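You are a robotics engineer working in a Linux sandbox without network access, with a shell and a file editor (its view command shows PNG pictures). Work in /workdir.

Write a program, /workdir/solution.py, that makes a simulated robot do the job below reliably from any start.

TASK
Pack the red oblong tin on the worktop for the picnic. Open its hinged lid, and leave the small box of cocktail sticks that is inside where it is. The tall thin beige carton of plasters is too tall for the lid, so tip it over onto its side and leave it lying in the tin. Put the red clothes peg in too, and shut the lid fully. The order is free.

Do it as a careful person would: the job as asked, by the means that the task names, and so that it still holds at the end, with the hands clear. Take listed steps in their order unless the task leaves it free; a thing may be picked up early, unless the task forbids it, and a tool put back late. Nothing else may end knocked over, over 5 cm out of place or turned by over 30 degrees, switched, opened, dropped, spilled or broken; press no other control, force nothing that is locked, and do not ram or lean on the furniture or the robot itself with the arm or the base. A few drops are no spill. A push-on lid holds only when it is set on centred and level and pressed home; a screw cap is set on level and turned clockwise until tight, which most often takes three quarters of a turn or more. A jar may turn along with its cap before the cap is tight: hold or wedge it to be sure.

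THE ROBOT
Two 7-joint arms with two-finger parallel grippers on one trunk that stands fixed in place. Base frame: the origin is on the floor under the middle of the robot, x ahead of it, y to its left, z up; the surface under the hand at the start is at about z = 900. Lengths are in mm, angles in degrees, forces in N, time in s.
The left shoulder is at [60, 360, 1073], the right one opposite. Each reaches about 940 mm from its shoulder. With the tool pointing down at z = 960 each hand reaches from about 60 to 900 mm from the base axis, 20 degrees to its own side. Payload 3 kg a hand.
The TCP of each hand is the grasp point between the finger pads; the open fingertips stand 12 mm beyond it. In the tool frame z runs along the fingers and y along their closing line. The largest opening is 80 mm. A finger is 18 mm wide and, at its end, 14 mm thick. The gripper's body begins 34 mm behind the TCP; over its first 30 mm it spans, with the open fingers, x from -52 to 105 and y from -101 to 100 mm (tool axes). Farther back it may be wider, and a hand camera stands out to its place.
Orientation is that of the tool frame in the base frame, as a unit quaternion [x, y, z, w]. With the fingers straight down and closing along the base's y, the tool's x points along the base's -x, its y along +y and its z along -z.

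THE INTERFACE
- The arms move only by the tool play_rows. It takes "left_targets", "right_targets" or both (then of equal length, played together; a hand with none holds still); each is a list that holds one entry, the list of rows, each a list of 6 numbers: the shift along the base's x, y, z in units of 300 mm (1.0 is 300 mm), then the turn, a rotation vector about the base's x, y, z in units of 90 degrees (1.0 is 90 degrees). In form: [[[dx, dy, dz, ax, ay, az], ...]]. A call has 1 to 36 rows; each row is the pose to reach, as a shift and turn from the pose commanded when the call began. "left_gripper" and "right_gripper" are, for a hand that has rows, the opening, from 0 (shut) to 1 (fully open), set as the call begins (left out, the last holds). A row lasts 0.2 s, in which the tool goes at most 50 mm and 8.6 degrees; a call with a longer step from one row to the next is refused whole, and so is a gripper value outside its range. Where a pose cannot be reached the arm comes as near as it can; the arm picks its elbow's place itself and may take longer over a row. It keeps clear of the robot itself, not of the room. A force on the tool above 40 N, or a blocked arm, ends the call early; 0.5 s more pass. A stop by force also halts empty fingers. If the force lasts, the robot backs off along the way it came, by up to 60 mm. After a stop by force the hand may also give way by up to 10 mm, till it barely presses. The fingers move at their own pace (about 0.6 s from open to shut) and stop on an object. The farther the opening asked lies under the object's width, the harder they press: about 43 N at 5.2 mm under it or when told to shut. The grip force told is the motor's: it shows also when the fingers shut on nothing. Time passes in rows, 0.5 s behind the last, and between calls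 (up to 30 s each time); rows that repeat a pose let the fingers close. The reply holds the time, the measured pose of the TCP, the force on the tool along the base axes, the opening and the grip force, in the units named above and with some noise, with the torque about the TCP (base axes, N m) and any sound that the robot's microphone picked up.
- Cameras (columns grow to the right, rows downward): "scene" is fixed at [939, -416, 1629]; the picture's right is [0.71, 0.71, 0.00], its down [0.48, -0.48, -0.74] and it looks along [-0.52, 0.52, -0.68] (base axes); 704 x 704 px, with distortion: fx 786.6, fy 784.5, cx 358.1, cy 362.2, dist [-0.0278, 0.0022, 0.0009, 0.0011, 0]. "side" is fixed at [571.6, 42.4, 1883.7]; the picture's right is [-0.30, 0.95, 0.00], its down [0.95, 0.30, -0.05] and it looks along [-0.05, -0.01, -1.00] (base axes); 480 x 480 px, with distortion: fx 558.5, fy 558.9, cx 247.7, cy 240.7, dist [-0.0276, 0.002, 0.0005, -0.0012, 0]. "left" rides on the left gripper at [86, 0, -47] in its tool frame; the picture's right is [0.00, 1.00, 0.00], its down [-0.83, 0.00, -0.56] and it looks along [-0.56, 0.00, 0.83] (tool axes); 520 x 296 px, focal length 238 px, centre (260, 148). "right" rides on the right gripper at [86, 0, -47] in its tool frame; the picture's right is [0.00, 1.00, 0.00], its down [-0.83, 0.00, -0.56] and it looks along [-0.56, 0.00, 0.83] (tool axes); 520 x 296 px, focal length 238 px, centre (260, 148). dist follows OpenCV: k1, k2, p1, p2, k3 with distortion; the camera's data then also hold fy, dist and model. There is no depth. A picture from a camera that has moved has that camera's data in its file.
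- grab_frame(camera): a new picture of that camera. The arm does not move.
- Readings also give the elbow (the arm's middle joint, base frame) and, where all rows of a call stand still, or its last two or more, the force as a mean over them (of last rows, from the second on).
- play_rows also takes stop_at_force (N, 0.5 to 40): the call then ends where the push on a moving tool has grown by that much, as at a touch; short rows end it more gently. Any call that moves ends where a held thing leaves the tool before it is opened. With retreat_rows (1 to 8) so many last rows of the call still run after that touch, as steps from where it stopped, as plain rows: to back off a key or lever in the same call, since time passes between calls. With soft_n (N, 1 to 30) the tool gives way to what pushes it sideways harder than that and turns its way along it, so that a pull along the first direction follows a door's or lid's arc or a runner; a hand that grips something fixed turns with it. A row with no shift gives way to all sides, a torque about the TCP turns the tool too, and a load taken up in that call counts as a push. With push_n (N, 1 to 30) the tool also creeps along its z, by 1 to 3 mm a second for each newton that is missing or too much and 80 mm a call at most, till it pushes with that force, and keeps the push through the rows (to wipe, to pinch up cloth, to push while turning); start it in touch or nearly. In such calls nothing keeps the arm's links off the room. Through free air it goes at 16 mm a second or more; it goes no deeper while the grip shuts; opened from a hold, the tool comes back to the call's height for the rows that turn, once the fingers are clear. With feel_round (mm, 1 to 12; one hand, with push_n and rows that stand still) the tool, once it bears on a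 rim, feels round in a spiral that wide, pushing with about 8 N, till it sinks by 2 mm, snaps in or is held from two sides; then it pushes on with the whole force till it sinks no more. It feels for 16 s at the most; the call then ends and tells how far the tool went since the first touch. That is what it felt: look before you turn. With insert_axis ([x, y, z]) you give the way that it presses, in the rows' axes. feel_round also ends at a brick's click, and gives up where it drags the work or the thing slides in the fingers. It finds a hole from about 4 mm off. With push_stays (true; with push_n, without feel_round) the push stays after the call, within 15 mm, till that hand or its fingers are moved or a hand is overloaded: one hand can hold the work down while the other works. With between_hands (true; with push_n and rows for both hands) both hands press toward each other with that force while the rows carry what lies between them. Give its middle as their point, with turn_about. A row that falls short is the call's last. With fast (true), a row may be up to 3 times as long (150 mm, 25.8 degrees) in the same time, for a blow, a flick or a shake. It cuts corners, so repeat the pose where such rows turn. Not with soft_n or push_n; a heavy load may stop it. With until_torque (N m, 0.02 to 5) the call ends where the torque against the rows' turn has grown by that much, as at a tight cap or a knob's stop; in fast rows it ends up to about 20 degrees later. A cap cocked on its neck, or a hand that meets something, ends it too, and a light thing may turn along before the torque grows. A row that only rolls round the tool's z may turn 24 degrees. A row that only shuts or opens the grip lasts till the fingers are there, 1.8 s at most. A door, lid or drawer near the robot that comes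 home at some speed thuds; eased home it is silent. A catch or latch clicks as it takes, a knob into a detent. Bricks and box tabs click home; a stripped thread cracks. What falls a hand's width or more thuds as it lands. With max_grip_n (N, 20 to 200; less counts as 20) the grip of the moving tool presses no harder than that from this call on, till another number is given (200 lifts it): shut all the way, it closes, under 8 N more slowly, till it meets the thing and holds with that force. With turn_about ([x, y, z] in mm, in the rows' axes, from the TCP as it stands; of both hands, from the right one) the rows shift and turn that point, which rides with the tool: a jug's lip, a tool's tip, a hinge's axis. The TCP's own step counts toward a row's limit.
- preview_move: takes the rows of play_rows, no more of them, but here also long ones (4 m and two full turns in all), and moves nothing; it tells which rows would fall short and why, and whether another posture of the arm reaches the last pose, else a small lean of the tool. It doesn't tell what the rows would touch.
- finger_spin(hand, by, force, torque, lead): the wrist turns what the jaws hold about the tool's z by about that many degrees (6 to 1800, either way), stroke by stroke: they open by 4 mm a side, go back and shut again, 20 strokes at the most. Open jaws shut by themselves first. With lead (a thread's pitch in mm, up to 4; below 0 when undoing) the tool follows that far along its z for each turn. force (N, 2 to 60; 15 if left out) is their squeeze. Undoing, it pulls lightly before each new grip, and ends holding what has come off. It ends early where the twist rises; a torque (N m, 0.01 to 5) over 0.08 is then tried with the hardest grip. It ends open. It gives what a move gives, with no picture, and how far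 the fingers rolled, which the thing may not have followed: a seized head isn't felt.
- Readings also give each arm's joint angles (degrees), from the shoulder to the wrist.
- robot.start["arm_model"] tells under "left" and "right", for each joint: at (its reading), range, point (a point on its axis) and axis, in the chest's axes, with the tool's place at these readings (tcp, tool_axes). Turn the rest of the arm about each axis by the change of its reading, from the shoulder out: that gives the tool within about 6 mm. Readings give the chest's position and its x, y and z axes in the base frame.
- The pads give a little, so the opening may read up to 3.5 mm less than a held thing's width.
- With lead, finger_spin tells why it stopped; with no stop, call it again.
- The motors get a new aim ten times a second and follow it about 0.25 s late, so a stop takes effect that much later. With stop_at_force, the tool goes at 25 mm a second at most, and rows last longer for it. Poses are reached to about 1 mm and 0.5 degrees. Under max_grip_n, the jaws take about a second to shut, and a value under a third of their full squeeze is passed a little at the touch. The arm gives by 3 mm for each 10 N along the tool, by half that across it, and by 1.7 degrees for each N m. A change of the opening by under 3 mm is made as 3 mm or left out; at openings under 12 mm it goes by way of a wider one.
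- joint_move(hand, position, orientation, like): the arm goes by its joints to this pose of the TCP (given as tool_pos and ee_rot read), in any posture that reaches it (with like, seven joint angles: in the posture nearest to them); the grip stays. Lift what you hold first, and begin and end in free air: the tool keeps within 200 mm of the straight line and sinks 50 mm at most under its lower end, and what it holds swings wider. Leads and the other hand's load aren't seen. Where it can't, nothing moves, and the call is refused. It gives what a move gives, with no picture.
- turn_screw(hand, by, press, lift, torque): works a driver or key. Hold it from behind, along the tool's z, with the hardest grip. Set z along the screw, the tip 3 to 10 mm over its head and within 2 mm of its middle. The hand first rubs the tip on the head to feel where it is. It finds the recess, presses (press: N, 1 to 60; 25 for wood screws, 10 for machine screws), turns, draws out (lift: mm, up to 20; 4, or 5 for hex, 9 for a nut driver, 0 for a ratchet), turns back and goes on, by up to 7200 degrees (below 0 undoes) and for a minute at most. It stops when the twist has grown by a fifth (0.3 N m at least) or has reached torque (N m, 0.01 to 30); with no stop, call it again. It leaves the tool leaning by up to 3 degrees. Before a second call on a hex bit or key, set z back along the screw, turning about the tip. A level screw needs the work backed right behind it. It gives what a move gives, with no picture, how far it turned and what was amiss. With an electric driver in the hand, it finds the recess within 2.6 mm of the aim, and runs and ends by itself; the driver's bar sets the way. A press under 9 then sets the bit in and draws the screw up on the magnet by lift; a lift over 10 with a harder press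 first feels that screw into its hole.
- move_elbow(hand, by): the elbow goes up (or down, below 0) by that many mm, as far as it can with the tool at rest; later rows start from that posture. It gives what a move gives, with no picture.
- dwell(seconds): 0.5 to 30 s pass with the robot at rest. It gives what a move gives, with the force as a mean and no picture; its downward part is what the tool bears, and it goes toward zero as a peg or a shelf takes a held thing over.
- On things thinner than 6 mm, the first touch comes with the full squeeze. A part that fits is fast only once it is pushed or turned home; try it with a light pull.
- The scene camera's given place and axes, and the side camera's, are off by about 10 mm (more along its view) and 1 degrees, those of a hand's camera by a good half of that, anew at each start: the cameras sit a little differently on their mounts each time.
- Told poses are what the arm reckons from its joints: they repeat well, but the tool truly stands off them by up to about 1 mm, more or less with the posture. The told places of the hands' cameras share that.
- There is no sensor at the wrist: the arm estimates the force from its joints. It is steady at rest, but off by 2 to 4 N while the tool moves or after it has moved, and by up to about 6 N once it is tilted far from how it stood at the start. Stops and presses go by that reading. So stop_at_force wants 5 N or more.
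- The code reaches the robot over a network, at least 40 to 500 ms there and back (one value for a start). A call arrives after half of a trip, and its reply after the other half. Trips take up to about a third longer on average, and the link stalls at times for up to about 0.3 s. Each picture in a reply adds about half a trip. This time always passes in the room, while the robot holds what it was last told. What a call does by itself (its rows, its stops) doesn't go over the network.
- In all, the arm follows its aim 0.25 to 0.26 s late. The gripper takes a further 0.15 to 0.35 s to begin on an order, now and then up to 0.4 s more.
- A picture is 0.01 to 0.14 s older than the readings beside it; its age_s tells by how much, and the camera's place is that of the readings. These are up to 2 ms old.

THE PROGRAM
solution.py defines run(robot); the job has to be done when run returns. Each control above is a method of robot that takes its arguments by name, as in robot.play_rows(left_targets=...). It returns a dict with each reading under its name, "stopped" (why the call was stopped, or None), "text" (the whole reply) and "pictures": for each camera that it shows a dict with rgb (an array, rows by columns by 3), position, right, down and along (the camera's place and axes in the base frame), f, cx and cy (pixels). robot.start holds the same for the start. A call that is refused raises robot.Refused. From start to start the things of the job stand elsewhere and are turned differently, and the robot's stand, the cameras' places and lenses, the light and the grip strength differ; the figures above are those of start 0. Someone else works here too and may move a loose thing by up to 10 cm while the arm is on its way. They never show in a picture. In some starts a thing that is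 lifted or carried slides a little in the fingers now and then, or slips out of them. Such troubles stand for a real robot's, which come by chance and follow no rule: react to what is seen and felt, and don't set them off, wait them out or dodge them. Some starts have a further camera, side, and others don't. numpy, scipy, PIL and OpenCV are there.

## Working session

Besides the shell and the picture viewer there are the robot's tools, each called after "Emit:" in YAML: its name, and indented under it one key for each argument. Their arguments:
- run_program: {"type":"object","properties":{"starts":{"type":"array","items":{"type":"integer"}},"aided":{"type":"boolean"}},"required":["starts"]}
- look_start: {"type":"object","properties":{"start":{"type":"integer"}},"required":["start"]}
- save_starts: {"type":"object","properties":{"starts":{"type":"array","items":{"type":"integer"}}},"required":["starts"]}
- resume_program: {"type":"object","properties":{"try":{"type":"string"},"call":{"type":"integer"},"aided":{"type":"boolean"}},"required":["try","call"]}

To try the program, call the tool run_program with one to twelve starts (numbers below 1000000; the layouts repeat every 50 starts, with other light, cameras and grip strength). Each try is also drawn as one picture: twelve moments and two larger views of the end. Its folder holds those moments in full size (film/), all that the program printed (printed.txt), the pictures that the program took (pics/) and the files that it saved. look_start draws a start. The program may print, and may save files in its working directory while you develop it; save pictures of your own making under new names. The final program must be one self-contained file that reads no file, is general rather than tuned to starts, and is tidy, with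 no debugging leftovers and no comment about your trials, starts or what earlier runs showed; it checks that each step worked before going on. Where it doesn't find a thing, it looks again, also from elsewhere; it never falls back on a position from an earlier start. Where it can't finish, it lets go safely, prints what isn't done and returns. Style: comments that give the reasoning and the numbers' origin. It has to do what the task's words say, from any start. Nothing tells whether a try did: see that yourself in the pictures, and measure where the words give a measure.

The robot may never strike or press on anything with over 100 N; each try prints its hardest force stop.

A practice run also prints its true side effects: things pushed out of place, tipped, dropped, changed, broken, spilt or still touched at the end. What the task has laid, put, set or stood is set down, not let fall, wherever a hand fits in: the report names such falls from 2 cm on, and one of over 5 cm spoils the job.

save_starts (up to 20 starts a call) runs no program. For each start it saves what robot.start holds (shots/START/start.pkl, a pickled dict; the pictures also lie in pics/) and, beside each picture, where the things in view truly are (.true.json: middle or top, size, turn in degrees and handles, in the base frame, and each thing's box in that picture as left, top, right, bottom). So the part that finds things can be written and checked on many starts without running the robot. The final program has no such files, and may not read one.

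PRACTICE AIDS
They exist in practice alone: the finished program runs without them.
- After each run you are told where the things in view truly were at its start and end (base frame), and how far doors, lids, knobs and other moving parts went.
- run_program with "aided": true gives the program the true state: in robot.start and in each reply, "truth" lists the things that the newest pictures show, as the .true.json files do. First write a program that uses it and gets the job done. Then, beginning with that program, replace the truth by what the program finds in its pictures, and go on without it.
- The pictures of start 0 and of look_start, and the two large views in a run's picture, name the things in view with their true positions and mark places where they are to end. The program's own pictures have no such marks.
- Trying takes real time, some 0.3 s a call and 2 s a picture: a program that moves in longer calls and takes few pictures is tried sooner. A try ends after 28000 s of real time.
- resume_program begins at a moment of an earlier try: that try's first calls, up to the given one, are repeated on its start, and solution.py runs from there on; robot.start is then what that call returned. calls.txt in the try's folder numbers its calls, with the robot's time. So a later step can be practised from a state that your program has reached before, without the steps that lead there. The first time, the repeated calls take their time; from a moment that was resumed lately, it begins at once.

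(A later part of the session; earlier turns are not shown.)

```bash
cd /workdir; ls; cat xg.py; tail -30 solution.py; cat build.sh; wc -l parts/*.py
```

```text
build.sh
dev.py
ed.py
gt.py
main.py
mont.py
my
parts
pics
plan_all.sh
runs
shots
sim_all.sh
solution.py
start0
summ.py
t1.py
t10.py
t11.py
t12.py
t13.py
t2.py
t3.py
t4.py
t5.py
t6.py
t7.py
t8.py
t9.py
tail.py
tile.py
x1.py
x2.py
x3.py
x4.py
x_lib.py
xg.py

def note(*a): pass
def run(robot):
    A = Arms(robot); h = 'right'; f = open('log.txt', 'w')
    def truth():
        for cam in ('right', 'scene', 'side'):
            try: T = {x['name']: x for x in robot.grab_frame(camera=cam)['truth'] if 'centre' in x}
            except Exception: continue
            if 'clothes peg' in T:
                p = T['clothes peg']; side = (p.get('tilt') or 0) > 45
                return placed(*p['centre'][:2], 905.5, p['yaw']) @ shift(0, 0 if side else -4.3, 0), side
        return None, None
    def goto(T, op):
        A.move(h, [shift(z=max(0, 985 - A.pose(h)[2, 3])) @ A.pose(h), shift(z=70) @ T, T @ shift(z=-18)], 35, right_gripper=op / 80)
        A.move(h, [T], 6); A.move(h, [T], 6)
    home = placed(626, -215, 905.5, 100)
    p, side = truth()
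    for x, lean, dz, ask in TRIALS:
        if mismatch(p, home, cuboid(PEG)) > 30:
            g = low_grip(-5, 0, 180); goto(p @ g, 36); A.grip(h, 9)
            A.move(h, [shift(z=15) @ p @ g, shift(z=15) @ home @ g, home @ g], 15); A.grip(h, 30)
            A.move(h, [shift(z=70) @ home @ g], 35); p, side = truth()
        T = shift(z=dz) @ p @ low_grip(x, -lean, 180)
        goto(T, 30); z = A.pose(h)[2, 3] - T[2, 3]; fz = A.reading['right_contact_force'][2]
        w = A.grip(h, ask); gf = A.reading['right_grip_force']
        A.grip(h, 26); A.move(h, [T @ shift(z=-60)], 35)
        q, s2 = truth()
        if q is None or q[2, 3] < 0 or not (520 < q[0, 3] < 760 and q[1, 3] < -110): print('lost', x, lean, dz, ask, w, file=f); break
        print(x, lean, dz, ask, 'z%+.1f F%.0f' % (z, fz), 'w', w, 'gf', gf, 'moved', (inverse(p) @ q)[:2, 3].round(), 'SIDE' * side, file=f, flush=True)
        p, side = q, s2
def note(*a): pass
def run(robot):
    A = Arms(robot); h = 'right'; f = open('log.txt', 'w')
    def truth():
        for cam in ('right', 'scene', 'side'):
            try: T = {x['name']: x for x in robot.grab_frame(camera=cam)['truth'] if 'centre' in x}
            except Exception: continue
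            if 'clothes peg' in T:
                p = T['clothes peg']; side = (p.get('tilt') or 0) > 45
                return placed(*p['centre'][:2], 905.5, p['yaw']) @ shift(0, 0 if side else -4.3, 0), side
        return None, None
    def goto(T, op):
        A.move(h, [shift(z=max(0, 985 - A.pose(h)[2, 3])) @ A.pose(h), shift(z=70) @ T, T @ shift(z=-18)], 35, right_gripper=op / 80)
        A.move(h, [T], 6); A.move(h, [T], 6)
    home = placed(626, -215, 905.5, 100)
    p, side = truth()
    for x, lean, dz, ask in TRIALS:
        if mismatch(p, home, cuboid(PEG)) > 30:
            g = low_grip(-5, 0, 180); goto(p @ g, 36); A.grip(h, 9)
            A.move(h, [shift(z=15) @ p @ g, shift(z=15) @ home @ g, home @ g], 15); A.grip(h, 30)
            A.move(h, [shift(z=70) @ home @ g], 35); p, side = truth()
        T = shift(z=dz) @ p @ low_grip(x, -lean, 180)
        goto(T, 30); z = A.pose(h)[2, 3] - T[2, 3]; fz = A.reading['right_contact_force'][2]
        w = A.grip(h, ask); gf = A.reading['right_grip_force']
        A.grip(h, 26); A.move(h, [T @ shift(z=-60)], 35)
        q, s2 = truth()
        if q is None or q[2, 3] < 0 or not (520 < q[0, 3] < 760 and q[1, 3] < -110): print('lost', x, lean, dz, ask, w, file=f); break
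        print(x, lean, dz, ask, 'z%+.1f F%.0f' % (z, fz), 'w', w, 'gf', gf, 'moved', (inverse(p) @ q)[:2, 3].round(), 'SIDE' * side, file=f, flush=True)
        p, side = q, s2
TRIALS = [(x, l, dz, ask) for ask in (8.5, 0) for x, l, dz in ((-22, 20, 0), (-22, 31, 0), (-25, 20, 0), (-25, 31, -1.5), (-25, 31, 0), (-28, 20, -1.5), (-28, 31, -1.5), (-28, 20, 0), (-28, 31, 0), (-28, 40, 0), (-28, 31, 1.5))]
cd /workdir; python3 -c "import dev" && cat main.py tail.py > solution.py && python3 -m pyflakes solution.py 2>/dev/null; wc -l solution.py
   78 parts/10_base.py
   45 parts/20_things.py
  167 parts/30_view.py
  143 parts/40_find.py
  139 parts/50_arm.py
  326 parts/60_plan.py
   61 parts/70_robot.py
  364 parts/80_job.py
 1323 total
```

Emit:
resume_program:
  try: "013_start22"
  call: 103
  aided: true

```text
start 22: the program ran to its end; ended at 614 s after 187 calls; force stops 1, the hardest at 40 N; side effects: none; picture: runs/014_start22/film.png
truly, at the start (base frame, mm): crackers tin lid middle [653.0, -21.0, 985.0], turned to -0.0 degrees (shut 0.0, open 105.0); fabric plasters box middle [628.0, 132.0, 955.0], turned 111.0 degrees; clothes peg middle [753.0, -444.0, 905.0], turned 115.0 degrees; crackers tin middle [653.0, -20.0, 940.0], turned -32.0 degrees
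truly, at the end (base frame, mm): crackers tin lid middle [701.0, 55.0, 1045.0], turned to 103.9 degrees (shut 0.0, open 105.0); fabric plasters box middle [581.0, 200.0, 935.0], turned -134.0 degrees; crackers tin top [655.0, -15.0, 904.0], turned -34.0 degrees; clothes peg middle [621.0, -211.0, 905.0], turned 101.0 degrees; crackers tin middle [655.0, -15.0, 940.0], turned -34.0 degrees; clothes peg jaw middle [630.0, -211.0, 905.0], turned to -0.0 degrees (shut 0.0, open 17.0); egg middle [824.0, -348.0, 931.0], turned 0.0 degrees; juice glass middle [840.0, -220.0, 945.0], turned 0.0 degrees; egg middle [824.0, -400.0, 931.0], turned 0.0 degrees; cocktail sticks box middle [708.0, -50.0, 916.0], turned 56.0 degrees; egg middle [876.0, -348.0, 931.0], turned 0.0 degrees; egg tray middle [850.0, -400.0, 921.0], turned -90.0 degrees; egg middle [824.0, -452.0, 931.0], turned 0.0 degrees; egg middle [876.0, -400.0, 931.0], turned 0.0 degrees; orange half middle [860.0, -70.0, 929.0], turned 0.0 degrees; linen top drawer middle [710.0, -51.0, 770.0], slid to 0.0 (shut 0.0, open 380.0)
truly, parts that move: crackers tin lid turns from 0 (shut) to 105 (open) degrees: -0 at the start, -0 to 103.9 on the way, 103.9 at the end; coffee mill crank turns from 0 (shut) to 360 (open) degrees: 0 at the start, 0 to 0 on the way, 0 at the end; clothes peg jaw turns from 0 (shut) to 17 (open) degrees: -0 at the start, -0 to -0 on the way, -0 at the end; citrus press lever turns from -75 (shut) to 0 (open) degrees: -75 at the start, -75 to -75 on the way, -75 at the end; egg boiler switch turns from 0 (shut) to 30 (open) degrees: -0 at the start, -0 to -0 on the way, -0 at the end; baking drawer slides from 0 (shut) to 380 (open) mm: 0 at the start, 0 to 0 on the way, 0 at the end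; linen top drawer slides from 0 (shut) to 380 (open) mm: 0 at the start, 0 to 0 on the way, 0 at the end; coffee mill drawer slides from 0 (shut) to 75 (open) mm: -0 at the start, -0 to -0 on the way, -0 at the end
```

```bash
cd /workdir; cat runs/014_start22/log.txt; ls runs/014_start22
```

```text
-22 20 0 8.5 z+0.3 F2 w 11.0 gf 17.4 moved [0. 0.] 
-22 31 0 8.5 z-0.5 F2 w 10.8 gf 16.0 moved [2. 1.] 
-25 20 0 8.5 z+0.5 F2 w 10.6 gf 15.9 moved [-0.  0.] 
-25 31 -1.5 8.5 z-0.0 F5 w 10.8 gf 14.3 moved [0. 0.] 
-25 31 0 8.5 z+0.1 F1 w 9.8 gf 0.1 moved [43.  2.] 
-28 20 -1.5 8.5 z+0.0 F4 w 10.4 gf 16.6 moved [-0.  0.] 
-28 31 -1.5 8.5 z+0.2 F3 w 10.6 gf 12.4 moved [-0.  0.] 
-28 20 0 8.5 z-0.2 F1 w 10.4 gf 17.7 moved [0. 0.] 
-28 31 0 8.5 z-0.5 F2 w 10.4 gf 16.9 moved [ 1. -0.] 
-28 40 0 8.5 z-0.4 F2 w 10.2 gf 16.5 moved [0. 1.] 
-28 31 1.5 8.5 z-0.5 F3 w 8.0 gf 0.0 moved [21.  0.] 
-22 20 0 0 z-0.3 F1 w 10.8 gf 17.4 moved [0. 0.] 
-22 31 0 0 z-0.2 F0 w 10.2 gf 17.2 moved [10.  1.] 
-25 20 0 0 z+0.5 F1 w 10.6 gf 18.6 moved [ 1. -0.] 
-25 31 -1.5 0 z+0.1 F4 w 10.8 gf 18.8 moved [-0.  0.] 
-25 31 0 0 z-0.1 F2 w 0.0 gf 28.0 moved [49.  2.] 
-28 20 -1.5 0 z+0.2 F4 w 10.4 gf 20.8 moved [0. 0.] 
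-28 31 -1.5 0 z+0.1 F3 w 10.4 gf 20.3 moved [ 1. -0.] 
-28 20 0 0 z+0.2 F1 w 10.4 gf 21.4 moved [0. 0.] 
-28 31 0 0 z+0.3 F3 w 10.2 gf 20.6 moved [2. 1.] 
-28 40 0 0 z+0.3 F1 w 10.0 gf 21.7 moved [ 1. -1.] 
-28 31 1.5 0 z-0.5 F1 w 10.0 gf 17.0 moved [0. 1.] 
calls.txt
film
film.png
log.txt
pics
printed.txt
solution.py
```

```bash
cd /workdir; cat parts/10_base.py parts/20_things.py parts/30_view.py parts/40_find.py
```

```text
"""Pack the picnic tin: carton of plasters on its side, clothes peg, lid shut."""
import itertools
from collections import namedtuple

import cv2
import numpy as np
from scipy import ndimage
from scipy.optimize import least_squares
from scipy.spatial.transform import Rotation

X, Y, Z = np.eye(3)
TOP = 900.0                     # the worktop's height, from the task
SIDE = {"left": 1, "right": -1}


class Mishap(Exception):
    """A step went wrong; after a fresh look it is tried again."""


class GiveUp(Exception):
    """A step can't be done; the message says which."""


# ---------------------------------------------------------------- geometry
# A pose is a 4 x 4 matrix in mm. These functions also take and give stacks.

inverse = np.linalg.inv


def shift(x=0.0, y=0.0, z=0.0):
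    place = np.stack(np.broadcast_arrays(x, y, z), -1)
    pose = np.tile(np.eye(4), (*place.shape[:-1], 1, 1))
    pose[..., :3, 3] = place
    return pose


def turn(axis, degrees):
    shape = np.shape(degrees)
    pose = shift(np.zeros(shape))
    rotation = Rotation.from_rotvec(np.outer(np.radians(degrees), axis))
    pose[..., :3, :3] = rotation.as_matrix().reshape(*shape, 3, 3)
    return pose


def placed(x, y, z, yaw):
    return shift(x, y, z) @ turn(Z, yaw)


def heading(pose):
    return np.degrees(np.arctan2(pose[..., 1, 0], pose[..., 0, 0]))


def apply(pose, points):
    return points @ np.swapaxes(pose[..., :3, :3], -1, -2) + pose[..., None, :3, 3]


def unit(v):
    return v / np.maximum(np.linalg.norm(v, axis=-1, keepdims=True), 1e-9)


def grid(*axes):
    return np.array(list(itertools.product(*axes)), float)


def cuboid(size):
    return grid(*[(-s / 2, s / 2) for s in size])


def prism(quarter, low, high):
    """Corners of an upright prism, from a quarter of its symmetric outline."""
    return np.array([(x * i, y * j, z) for x, y in quarter for i, j, z in grid((-1, 1), (-1, 1), (low, high))])


def mismatch(a, b, points):
    """How far the points lie apart at most between two poses."""
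    return np.linalg.norm(apply(a, points) - apply(b, points), axis=-1).max(-1)


# ------------------------------------------------------------ the things
# Sizes are measured on the things; where they stand is always found afresh.

# The tin's frame lies on the worktop under its middle, with x toward the tab.
TIN_OUTLINE = [(65, 45), (64, 63), (59.5, 80.5), (41.5, 89), (20, 90)]
RIM, LID_TOP, FLOOR = 80.0, 88.5, 4.0
BODY, LID = prism(TIN_OUTLINE, 0, RIM), prism(TIN_OUTLINE, RIM, LID_TOP)
HINGE = shift(-65.5, 0, 82)
TAB = (12, 28, 4)
STEEP = 68.0                    # up to this angle, a pull on the tab is mostly upward
AJAR = 90.0                     # a lid under this angle overhangs the tin
OPEN = 104.0                    # the hinge's stop is at 105 degrees

# A loose thing's frame lies at its middle, with z up and y along the line on
# which the fingers shut. The carton's size thus tells how it stands.
UPRIGHT, ON_SIDE, FLAT = (70, 25, 110), (110, 25, 70), (110, 70, 25)
STICKS = (75, 40, 25)
PEG = (72, 17, 11)              # x runs from the jaws to the spread handles
PEG_SHAPE = np.array([(x, y * j, z) for x, y in ((-36, 3.2), (-15, 6.2), (36, 8.5))
                      for j, z in grid((-1, 1), (-5.5, 5.5))])

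Thing = namedtuple("Thing", "pose size")


def lid_pose(tin, angle):
    return tin @ HINGE @ turn(-Y, angle) @ inverse(HINGE)


def shape_of(size):
    return PEG_SHAPE if size == PEG else cuboid(size)


def solid(thing):
    return apply(thing.pose, shape_of(thing.size))


def settled(thing):
    """How a thing that is let go in this pose comes to rest: on its lowest face."""
    pose, size = thing
    yaw = heading(pose @ turn(Z, 90)) - 90
    if size != PEG and abs(pose[2, 0]) > 0.7:       # tipped about y
        size, yaw = (UPRIGHT, yaw + 90) if size == FLAT else (ON_SIDE, yaw)
    return Thing(placed(*pose[:2, 3], solid(thing)[:, 2].min() + size[2] / 2, yaw), size)


# ------------------------------------------------------------------ seeing

CAMERA = shift(86, 0, -47)      # in the tool frame; from the task, as are its axes
CAMERA[:3, :3] = unit(np.array([(0, 1, 0), (-0.83, 0, -0.56), (-0.56, 0, 0.83)])).T

CELL = 2.0                      # a map of the worktop's plane within the arms' reach
MAP = grid(np.arange(400, 960, CELL), np.arange(-660, 660, CELL), [TOP]).reshape(-1, 660, 3)


def blur(image, sigma):
    return cv2.GaussianBlur(image, (0, 0), sigma)


def lookup(image, pixels):
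    """The image's values at these pixel places, NaN outside it."""
    places = np.float32(np.clip(pixels, -9, 9999)).reshape(len(pixels), -1, 2)
    values = cv2.remap(image, places, None, cv2.INTER_LINEAR, borderValue=(np.nan,) * 4)
    return values.reshape(pixels.shape[:-1] + image.shape[2:])


class View:
    """A hand camera's picture with the camera's pose (x right, y down, z along)."""

    def __init__(self, hand, picture, opening):
        self.hand, self.opening = hand, opening
        self.rgb = np.asarray(picture["rgb"], np.float32)
        self.f = picture["f"]
        self.centre = np.array([picture["cx"], picture["cy"]]) - 0.5
        self.told = shift(*picture["position"])
        self.told[:3, :3] = np.transpose([picture[k] for k in ("right", "down", "along")])
        self.pose = self.told
        self.tool = self.told @ inverse(CAMERA)

    def project(self, points):
        local = (points - self.pose[:3, 3]) @ self.pose[:3, :3]
        return self.f * local[..., :2] / np.maximum(local[..., 2:], 1.0) + self.centre

    def lay_flat(self, image, frame, size):
        """The image on a frame's x-y plane, in cells round its origin: x across, y down."""
        local = inverse(self.pose) @ frame @ shift(*(1 - np.array(size)) * CELL / 2)
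        lens = np.array([[self.f, 0, self.centre[0]], [0, self.f, self.centre[1]], [0, 0, 1]])
        return cv2.warpPerspective(image, lens @ local[:3, [0, 1, 3]] * (CELL, CELL, 1), size,
                                   flags=cv2.INTER_LINEAR | cv2.WARP_INVERSE_MAP, borderValue=(np.nan,) * 4)

    def on_plane(self, pixels, z):
        rays = np.column_stack([(pixels - self.centre) / self.f, np.ones(len(pixels))])
        rays = rays @ self.pose[:3, :3].T
        return self.pose[:3, 3] + rays * (z - self.pose[2, 3]) / rays[:, 2:]

    def hidden(self, solids):
        """The pixels that the fingers or these convex solids take up, with a margin."""
        gap = self.opening / 2
        finger = np.vstack([grid((-9, 9), (gap, gap + 14), [12]), grid((-11, 11), (gap, gap + 28), [-34])])
        mask = np.zeros(self.rgb.shape[:2], np.uint8)
        for points in [apply(self.tool, finger), apply(self.tool, finger * (1, -1, 1)), *solids]:
            pixels = np.clip(self.project(points), -9999, 9999).round().astype(np.int32)
            cv2.fillConvexPoly(mask, cv2.convexHull(pixels), 1)
        return cv2.dilate(mask, np.ones((5, 5))) > 0

    def grain(self):
        """The worktop's speckle on the map, free of shading."""
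        grey = np.log(self.rgb.mean(2) + 10)
        return lookup(np.clip(blur(grey, 0.7) - blur(grey, 2.5), -0.1, 0.1), self.project(MAP))


# What sets each thing off from its surroundings, as layers of a picture that
# step by about 1 at its edge. Ratios and logarithms take out the light's strength.

def red_layers(view):
    """Oranges, wood and warm shadows lack blue as well as green; red paint lacks both alike."""
    r, g, b = np.moveaxis(view.rgb, 2, 0)
    return np.clip((r - 2 * g + b) / (r + g + b + 20) / 0.2, 0, 1.5)[..., None]


def tin_layers(view):
    """From above, the open tin shows only a thin red rim round its dark inside."""
    return np.dstack([red_layers(view), 0.7 * np.log(view.rgb[..., 1] + 20)])


def green_layers(view):
    r, g, b = np.moveaxis(view.rgb, 2, 0)
    return np.clip((g - r + 0.2 * (g - b)) / (r + g + b + 20) / 0.035, -1.5, 1.5)[..., None]


def card_layers(view):
    """The card is only some 6 % pinker than the worktop, so brightness has to help.

    Nothing on the carton is strongly coloured: what is must make no edges of its own."""
    r, g, b = np.moveaxis(np.log(view.rgb + 10), 2, 0)
    redder, yellower = (c - np.median(c) for c in (r - g, g - b))
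    pink = redder - 0.45 * yellower
    foreign = (abs(blur(pink, 1.5) - 0.06) > 0.14) | (abs(blur(yellower, 1.5)) > 0.3)
    return np.dstack([np.where(foreign, np.nan, g / 0.35), np.where(foreign, 0, pink / 0.06)])


def bright_layers(view):
    """In the dark tin, the carton is simply the bright thing."""
    return np.log(view.rgb[..., 1:2] + 20) / 0.5


def match_grain(a, b, search, half=12):
    """Pairs of map places at which two pictures show the same patch of grain."""
    rim = half + search
    whole = ndimage.minimum_filter(np.isfinite(a + b), 2 * half + 1)
    a, b = np.nan_to_num(a), np.nan_to_num(b)
    pairs = []
    for i, j in itertools.product(*[range(rim, n - rim, 14) for n in a.shape]):
        if not whole[i, j]:
            continue
        score = cv2.matchTemplate(b[i - rim:i + rim + 1, j - rim:j + rim + 1],
                                  a[i - half:i + half + 1, j - half:j + half + 1], cv2.TM_CCOEFF_NORMED)
        _, best, _, (c, r) = cv2.minMaxLoc(score)
        if best > 0.5 and 0 < r < 2 * search and 0 < c < 2 * search:
            peak = [k - search + (lo - hi) / (2 * (lo + hi - 2 * best) - 1e-9)      # a parabola's top
                    for k, (lo, hi) in ((r, score[[r - 1, r + 1], c]), (c, score[r, [c - 1, c + 1]]))]
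            pairs.append([MAP[i, j], MAP[i, j] + CELL * np.array([*peak, 0])])
    return np.array(pairs).reshape(-1, 2, 3)


def calibrate(views):
    """Each hand camera's true pose relative to its told one.

    The mounts are off by some 6 mm and 0.6 degrees, but the hands' own poses are
    good to 1 mm. So the right mounts are those with which all pictures put each
    patch of the worktop's grain at one place."""
    def mount(params):
        found = {}
        for hand, p in zip(SIDE, params.reshape(2, 6)):
            found[hand] = shift(*6 * p[:3])
            found[hand][:3, :3] = Rotation.from_rotvec(0.6 * p[3:], degrees=True).as_matrix()
        for view in views:
            view.pose = view.told @ found[view.hand]
        return found

    def misfit(params):
        mount(params)
        apart = [(a.on_plane(pa, TOP) - b.on_plane(pb, TOP))[:, :2].ravel() for a, b, pa, pb in matches]
        return np.concatenate(apart + [0.3 * params])

    params = np.zeros(12)
    for search, outlier_mm in ((14, 3.0), (3, 0.7)):
        matches = []
        for (a, grain_a), (b, grain_b) in itertools.combinations([(v, v.grain()) for v in views], 2):
            pairs = match_grain(grain_a, grain_b, search)
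            matches.append((a, b, a.project(pairs[:, 0]), b.project(pairs[:, 1])))
        params = least_squares(misfit, params, loss="cauchy", f_scale=outlier_mm).x
    return mount(params)


def free_strip(views):
    """The x of the worktop's front edge and of the row of crockery at its back.

    Only on bare worktop does the grain agree from picture to picture."""
    agree = np.zeros(MAP.shape[:2])
    for a, b in itertools.combinations([v.grain() for v in views], 2):
        both = np.isfinite(a + b)
        a, b = np.where(both, a, 0), np.where(both, b, 0)
        agree = np.maximum(agree, blur(a * b, 4) / np.sqrt(blur(a * a, 4) * blur(b * b, 4) + 1e-9))
    bare = agree[:, abs(MAP[0, :, 1]) < 520] > 0.6
    front = np.argmax(bare.mean(1) > 0.5) + 2       # the window blurs each border by 4 mm or so
    depths = np.cumprod(bare[front + 5:], 0).sum(0) * CELL + 10
    # Shorter runs end at the things of the job, longer ones pass between the crockery.
    if np.mean(depths > 200) < 0.25:
        raise GiveUp("the worktop wasn't made out")
    return MAP[front, 0, 0], MAP[front, 0, 0] + np.percentile(depths[depths > 200], 25)


SURE, FAIR = 0.55, 0.47        # true outlines fit at 0.5 to 0.8, chance ones at up to 0.43


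def search_tops(views, layers, size, top, area, hidden, count):
    """Likely places (x, y, yaw) of a box in an area (pose, extent): where its top's four edges show.

    Each picture is laid flat at that height. Averaging the steps along an edge
    before taking their size cancels the worktop's speckle."""
    middle, extent = area
    images = [np.where(v.hidden(hidden)[..., None], np.nan, np.atleast_3d(blur(layers(v), 1.0))) for v in views]
    halves = [round(s / CELL / 2) for s in size[:2]]
    found = []
    for yaw in np.arange(0, 180, 7.5):
        frame = placed(*middle[:2, 3], top, yaw)
        cells = tuple(int(n) for n in (abs(frame[:2, :2].T @ middle[:2, :2]) @ extent + size[0]) / CELL + 6)
        steps, seen = np.zeros((2, *cells[::-1]), np.float32), 1.0
        for view, image in zip(views, images):
            flat = view.lay_flat(image, frame, cells)
            seen += np.isfinite(view.lay_flat(view.rgb[..., 0], frame, cells))
            for axis, window in enumerate([(2 * halves[0] - 1, 1), (1, 2 * halves[1] - 1)]):
                step = cv2.patchNaNs(cv2.Sobel(flat, -1, axis, 1 - axis, ksize=1), 0)
                step = np.atleast_3d(cv2.blur(step, window))
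                steps[axis] += np.tanh(np.sqrt(np.einsum("ijk,ijk->ij", step, step)))
        # The root favours four fair edges over one strong line.
        score = sum(np.roll(np.sqrt(steps[axis] / seen), way * halves[1 - axis], axis) for axis in (0, 1) for way in (-1, 1))
        peaks = np.argwhere((score == cv2.dilate(score, np.ones((9, 9)))) & (score > 0))
        places = apply(frame, np.pad((peaks[:, ::-1] - (np.array(cells) - 1) / 2) * CELL, ((0, 0), (0, 1))))
        within = (2 * abs(apply(inverse(middle), places)[:, :2]) < extent).all(1)
        found += [(score[i, j], *p[:2], yaw) for (i, j), p in zip(peaks[within], places[within])]
    best = []
    for _, x, y, yaw in sorted(found, reverse=True):
        if all(np.hypot(x - u, y - v) > 8 or abs((yaw - w + 90) % 180 - 90) > 15 for u, v, w in best):
            best.append((x, y, yaw))
            if len(best) == count:
                break
    return best


def fit(views, layers, model, start, scales, hidden=(), first_step=2.0):
    """The parameters near start with which a model's outline lies on edges in the views.

    model gives a list of convex solids for stacks of parameters; scales is the change
    of each that moves the outline by about 1 mm. Also gives how well the part in view
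    fits (0 to 1) and how many whole outlines that part comes to."""
    best = np.array(start, float)
    around = grid(*[range(-2, 3)] * len(best)) * scales
    centre = len(around) // 2
    along = np.linspace(0.06, 0.94, 16)[:, None]
    prepared = [(view, layers(view), np.float32(view.hidden(hidden))) for view in views]
    for step in first_step / 2 ** np.arange(4):
        trials = best + step * around
        solids = model(*trials.T)
        score, seen, outlines = np.zeros(len(trials)), 1e-6, 0.0
        for (view, image, mask), points in itertools.product(prepared, solids):
            depth = ((points[centre] - view.pose[:3, 3]) @ view.pose[:3, 2]).mean()
            hull = cv2.convexHull(np.float32(view.project(points[centre])), returnPoints=False)[:, 0]
            ends = view.project(points[:, hull])[:, :, None]
            edges = np.roll(ends, 1, 1) - ends
            places = ends + along * edges
            visible = lookup(mask, places[centre]) < 0.5
            for other in [s for s in solids if s is not points]:        # only the joint outline counts
                cover = cv2.convexHull(np.float32(view.project(other[centre])))
                visible &= [[cv2.pointPolygonTest(cover, p, True) < 0 for p in edge] for edge in places[centre].tolist()]
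            if depth < 30 or not visible.any():
                continue
            reach = np.clip(step * view.f / depth, 1.3, 8)
            soft = blur(image, 0.5 * reach)
            across = reach * unit(edges[..., ::-1] * (1, -1))
            steps = np.nan_to_num(lookup(soft, places + across) - lookup(soft, places - across))
            steps = steps.reshape(*places.shape[:3], -1) * visible[..., None]
            mean = steps.sum(2) / np.maximum(visible.sum(1), 1)[:, None]
            lengths = np.linalg.norm(edges[centre, :, 0], axis=1)
            weights = lengths * visible.mean(1)
            # A single layer is high on the thing, so there the step's sign counts.
            score += np.tanh(mean[..., 0] if image.shape[2] == 1 else np.linalg.norm(mean, axis=2)) @ weights
            seen += weights.sum()
            outlines += weights.sum() / lengths.sum() / len(solids)
        best = trials[np.argmax(score)] if score.any() else best
    return best, score.max() / seen, outlines


def standing(size, base=TOP):
    """The model of a thing that rests on a level surface."""
    return lambda x, y, yaw: [apply(placed(x, y, base + size[2] / 2, yaw), shape_of(size))]


def fit_tin(views, tin, angle, hidden=(), first_step=2.0):
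    """The tin's pose and lid angle near the given ones, and how well they fit."""
    def model(x, y, yaw, lid=0.0):
        pose = placed(x, y, TOP, yaw)
        parts = [apply(pose, BODY), apply(lid_pose(pose, lid), LID)]
        return parts if angle else [np.concatenate(parts, -2)]

    count = 4 if angle else 3
    found, quality, _ = fit(views, tin_layers, model, (*tin[:2, 3], heading(tin), angle)[:count],
                            (1, 1, 0.6, 0.6)[:count], hidden, first_step)
    return placed(*found[:2], TOP, found[2]), found[3] if angle else 0.0, quality


def find_tin(views, area):
    """The shut or open tin anywhere in an area. A shut one may come out back to front."""
    fits = []
    for layers, top, angles in ((red_layers, LID_TOP, [0]), (tin_layers, RIM, [OPEN, 75, 45])):
        for x, y, yaw in search_tops(views, layers, (180, 130), TOP + top, area, [], 2):
            fits += [fit_tin(views, placed(x, y, TOP, yaw + way), angle)
                     for angle in angles for way in ((90, -90) if angle else [90])]
    return max(fits, key=lambda f: f[2])


def lettering(views, tin, hidden):
    """How strongly the wall at the tin's +x is patterned, or None if no view shows it."""
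    wall = apply(tin, grid([65], np.arange(-50, 50, CELL), np.arange(20, 66, CELL))).reshape(50, -1, 3)
    found = []
    for view in views:
        pixels = view.project(wall)
        green = np.log(lookup(np.where(view.hidden(hidden), np.nan, view.rgb[..., 1]), pixels) + 10)
        if unit(view.pose[:3, 3] - wall[25, 11]) @ tin[:3, 0] > 0.15 and np.isfinite(green).all():
            found.append(np.std(green - blur(green, 3)))
    return max(found, default=None)


def fit_thing(views, layers, thing, hidden, first_step=2.0):
    """A resting thing near the given pose, and how well it fits."""
    pose, size = thing
    base = pose[2, 3] - size[2] / 2
    (x, y, yaw), quality, outlines = fit(views, layers, standing(size, base), (*pose[:2, 3], heading(pose)),
                                         (1, 1, 115 / size[0]), hidden, first_step)
    return Thing(placed(x, y, pose[2, 3], yaw), size), quality * min(outlines / 0.5, 1)


def find_thing(views, layers, sizes, base, area, hidden, count):
    """The best fit of a thing of one of these sizes on a level surface, and its quality."""
    best = None, 0.0
    for size in sizes:
        for x, y, yaw in search_tops(views, layers, size, base + size[2], area, hidden, count):
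            fits = [fit_thing(views, layers, Thing(placed(x, y, base + size[2] / 2, yaw + way), size), hidden)
                    for way in ((0, 180) if size == PEG else [0])]
            best = max([best, *fits], key=lambda f: f[1])
            if best[1] > SURE:
                return best
    return best
```

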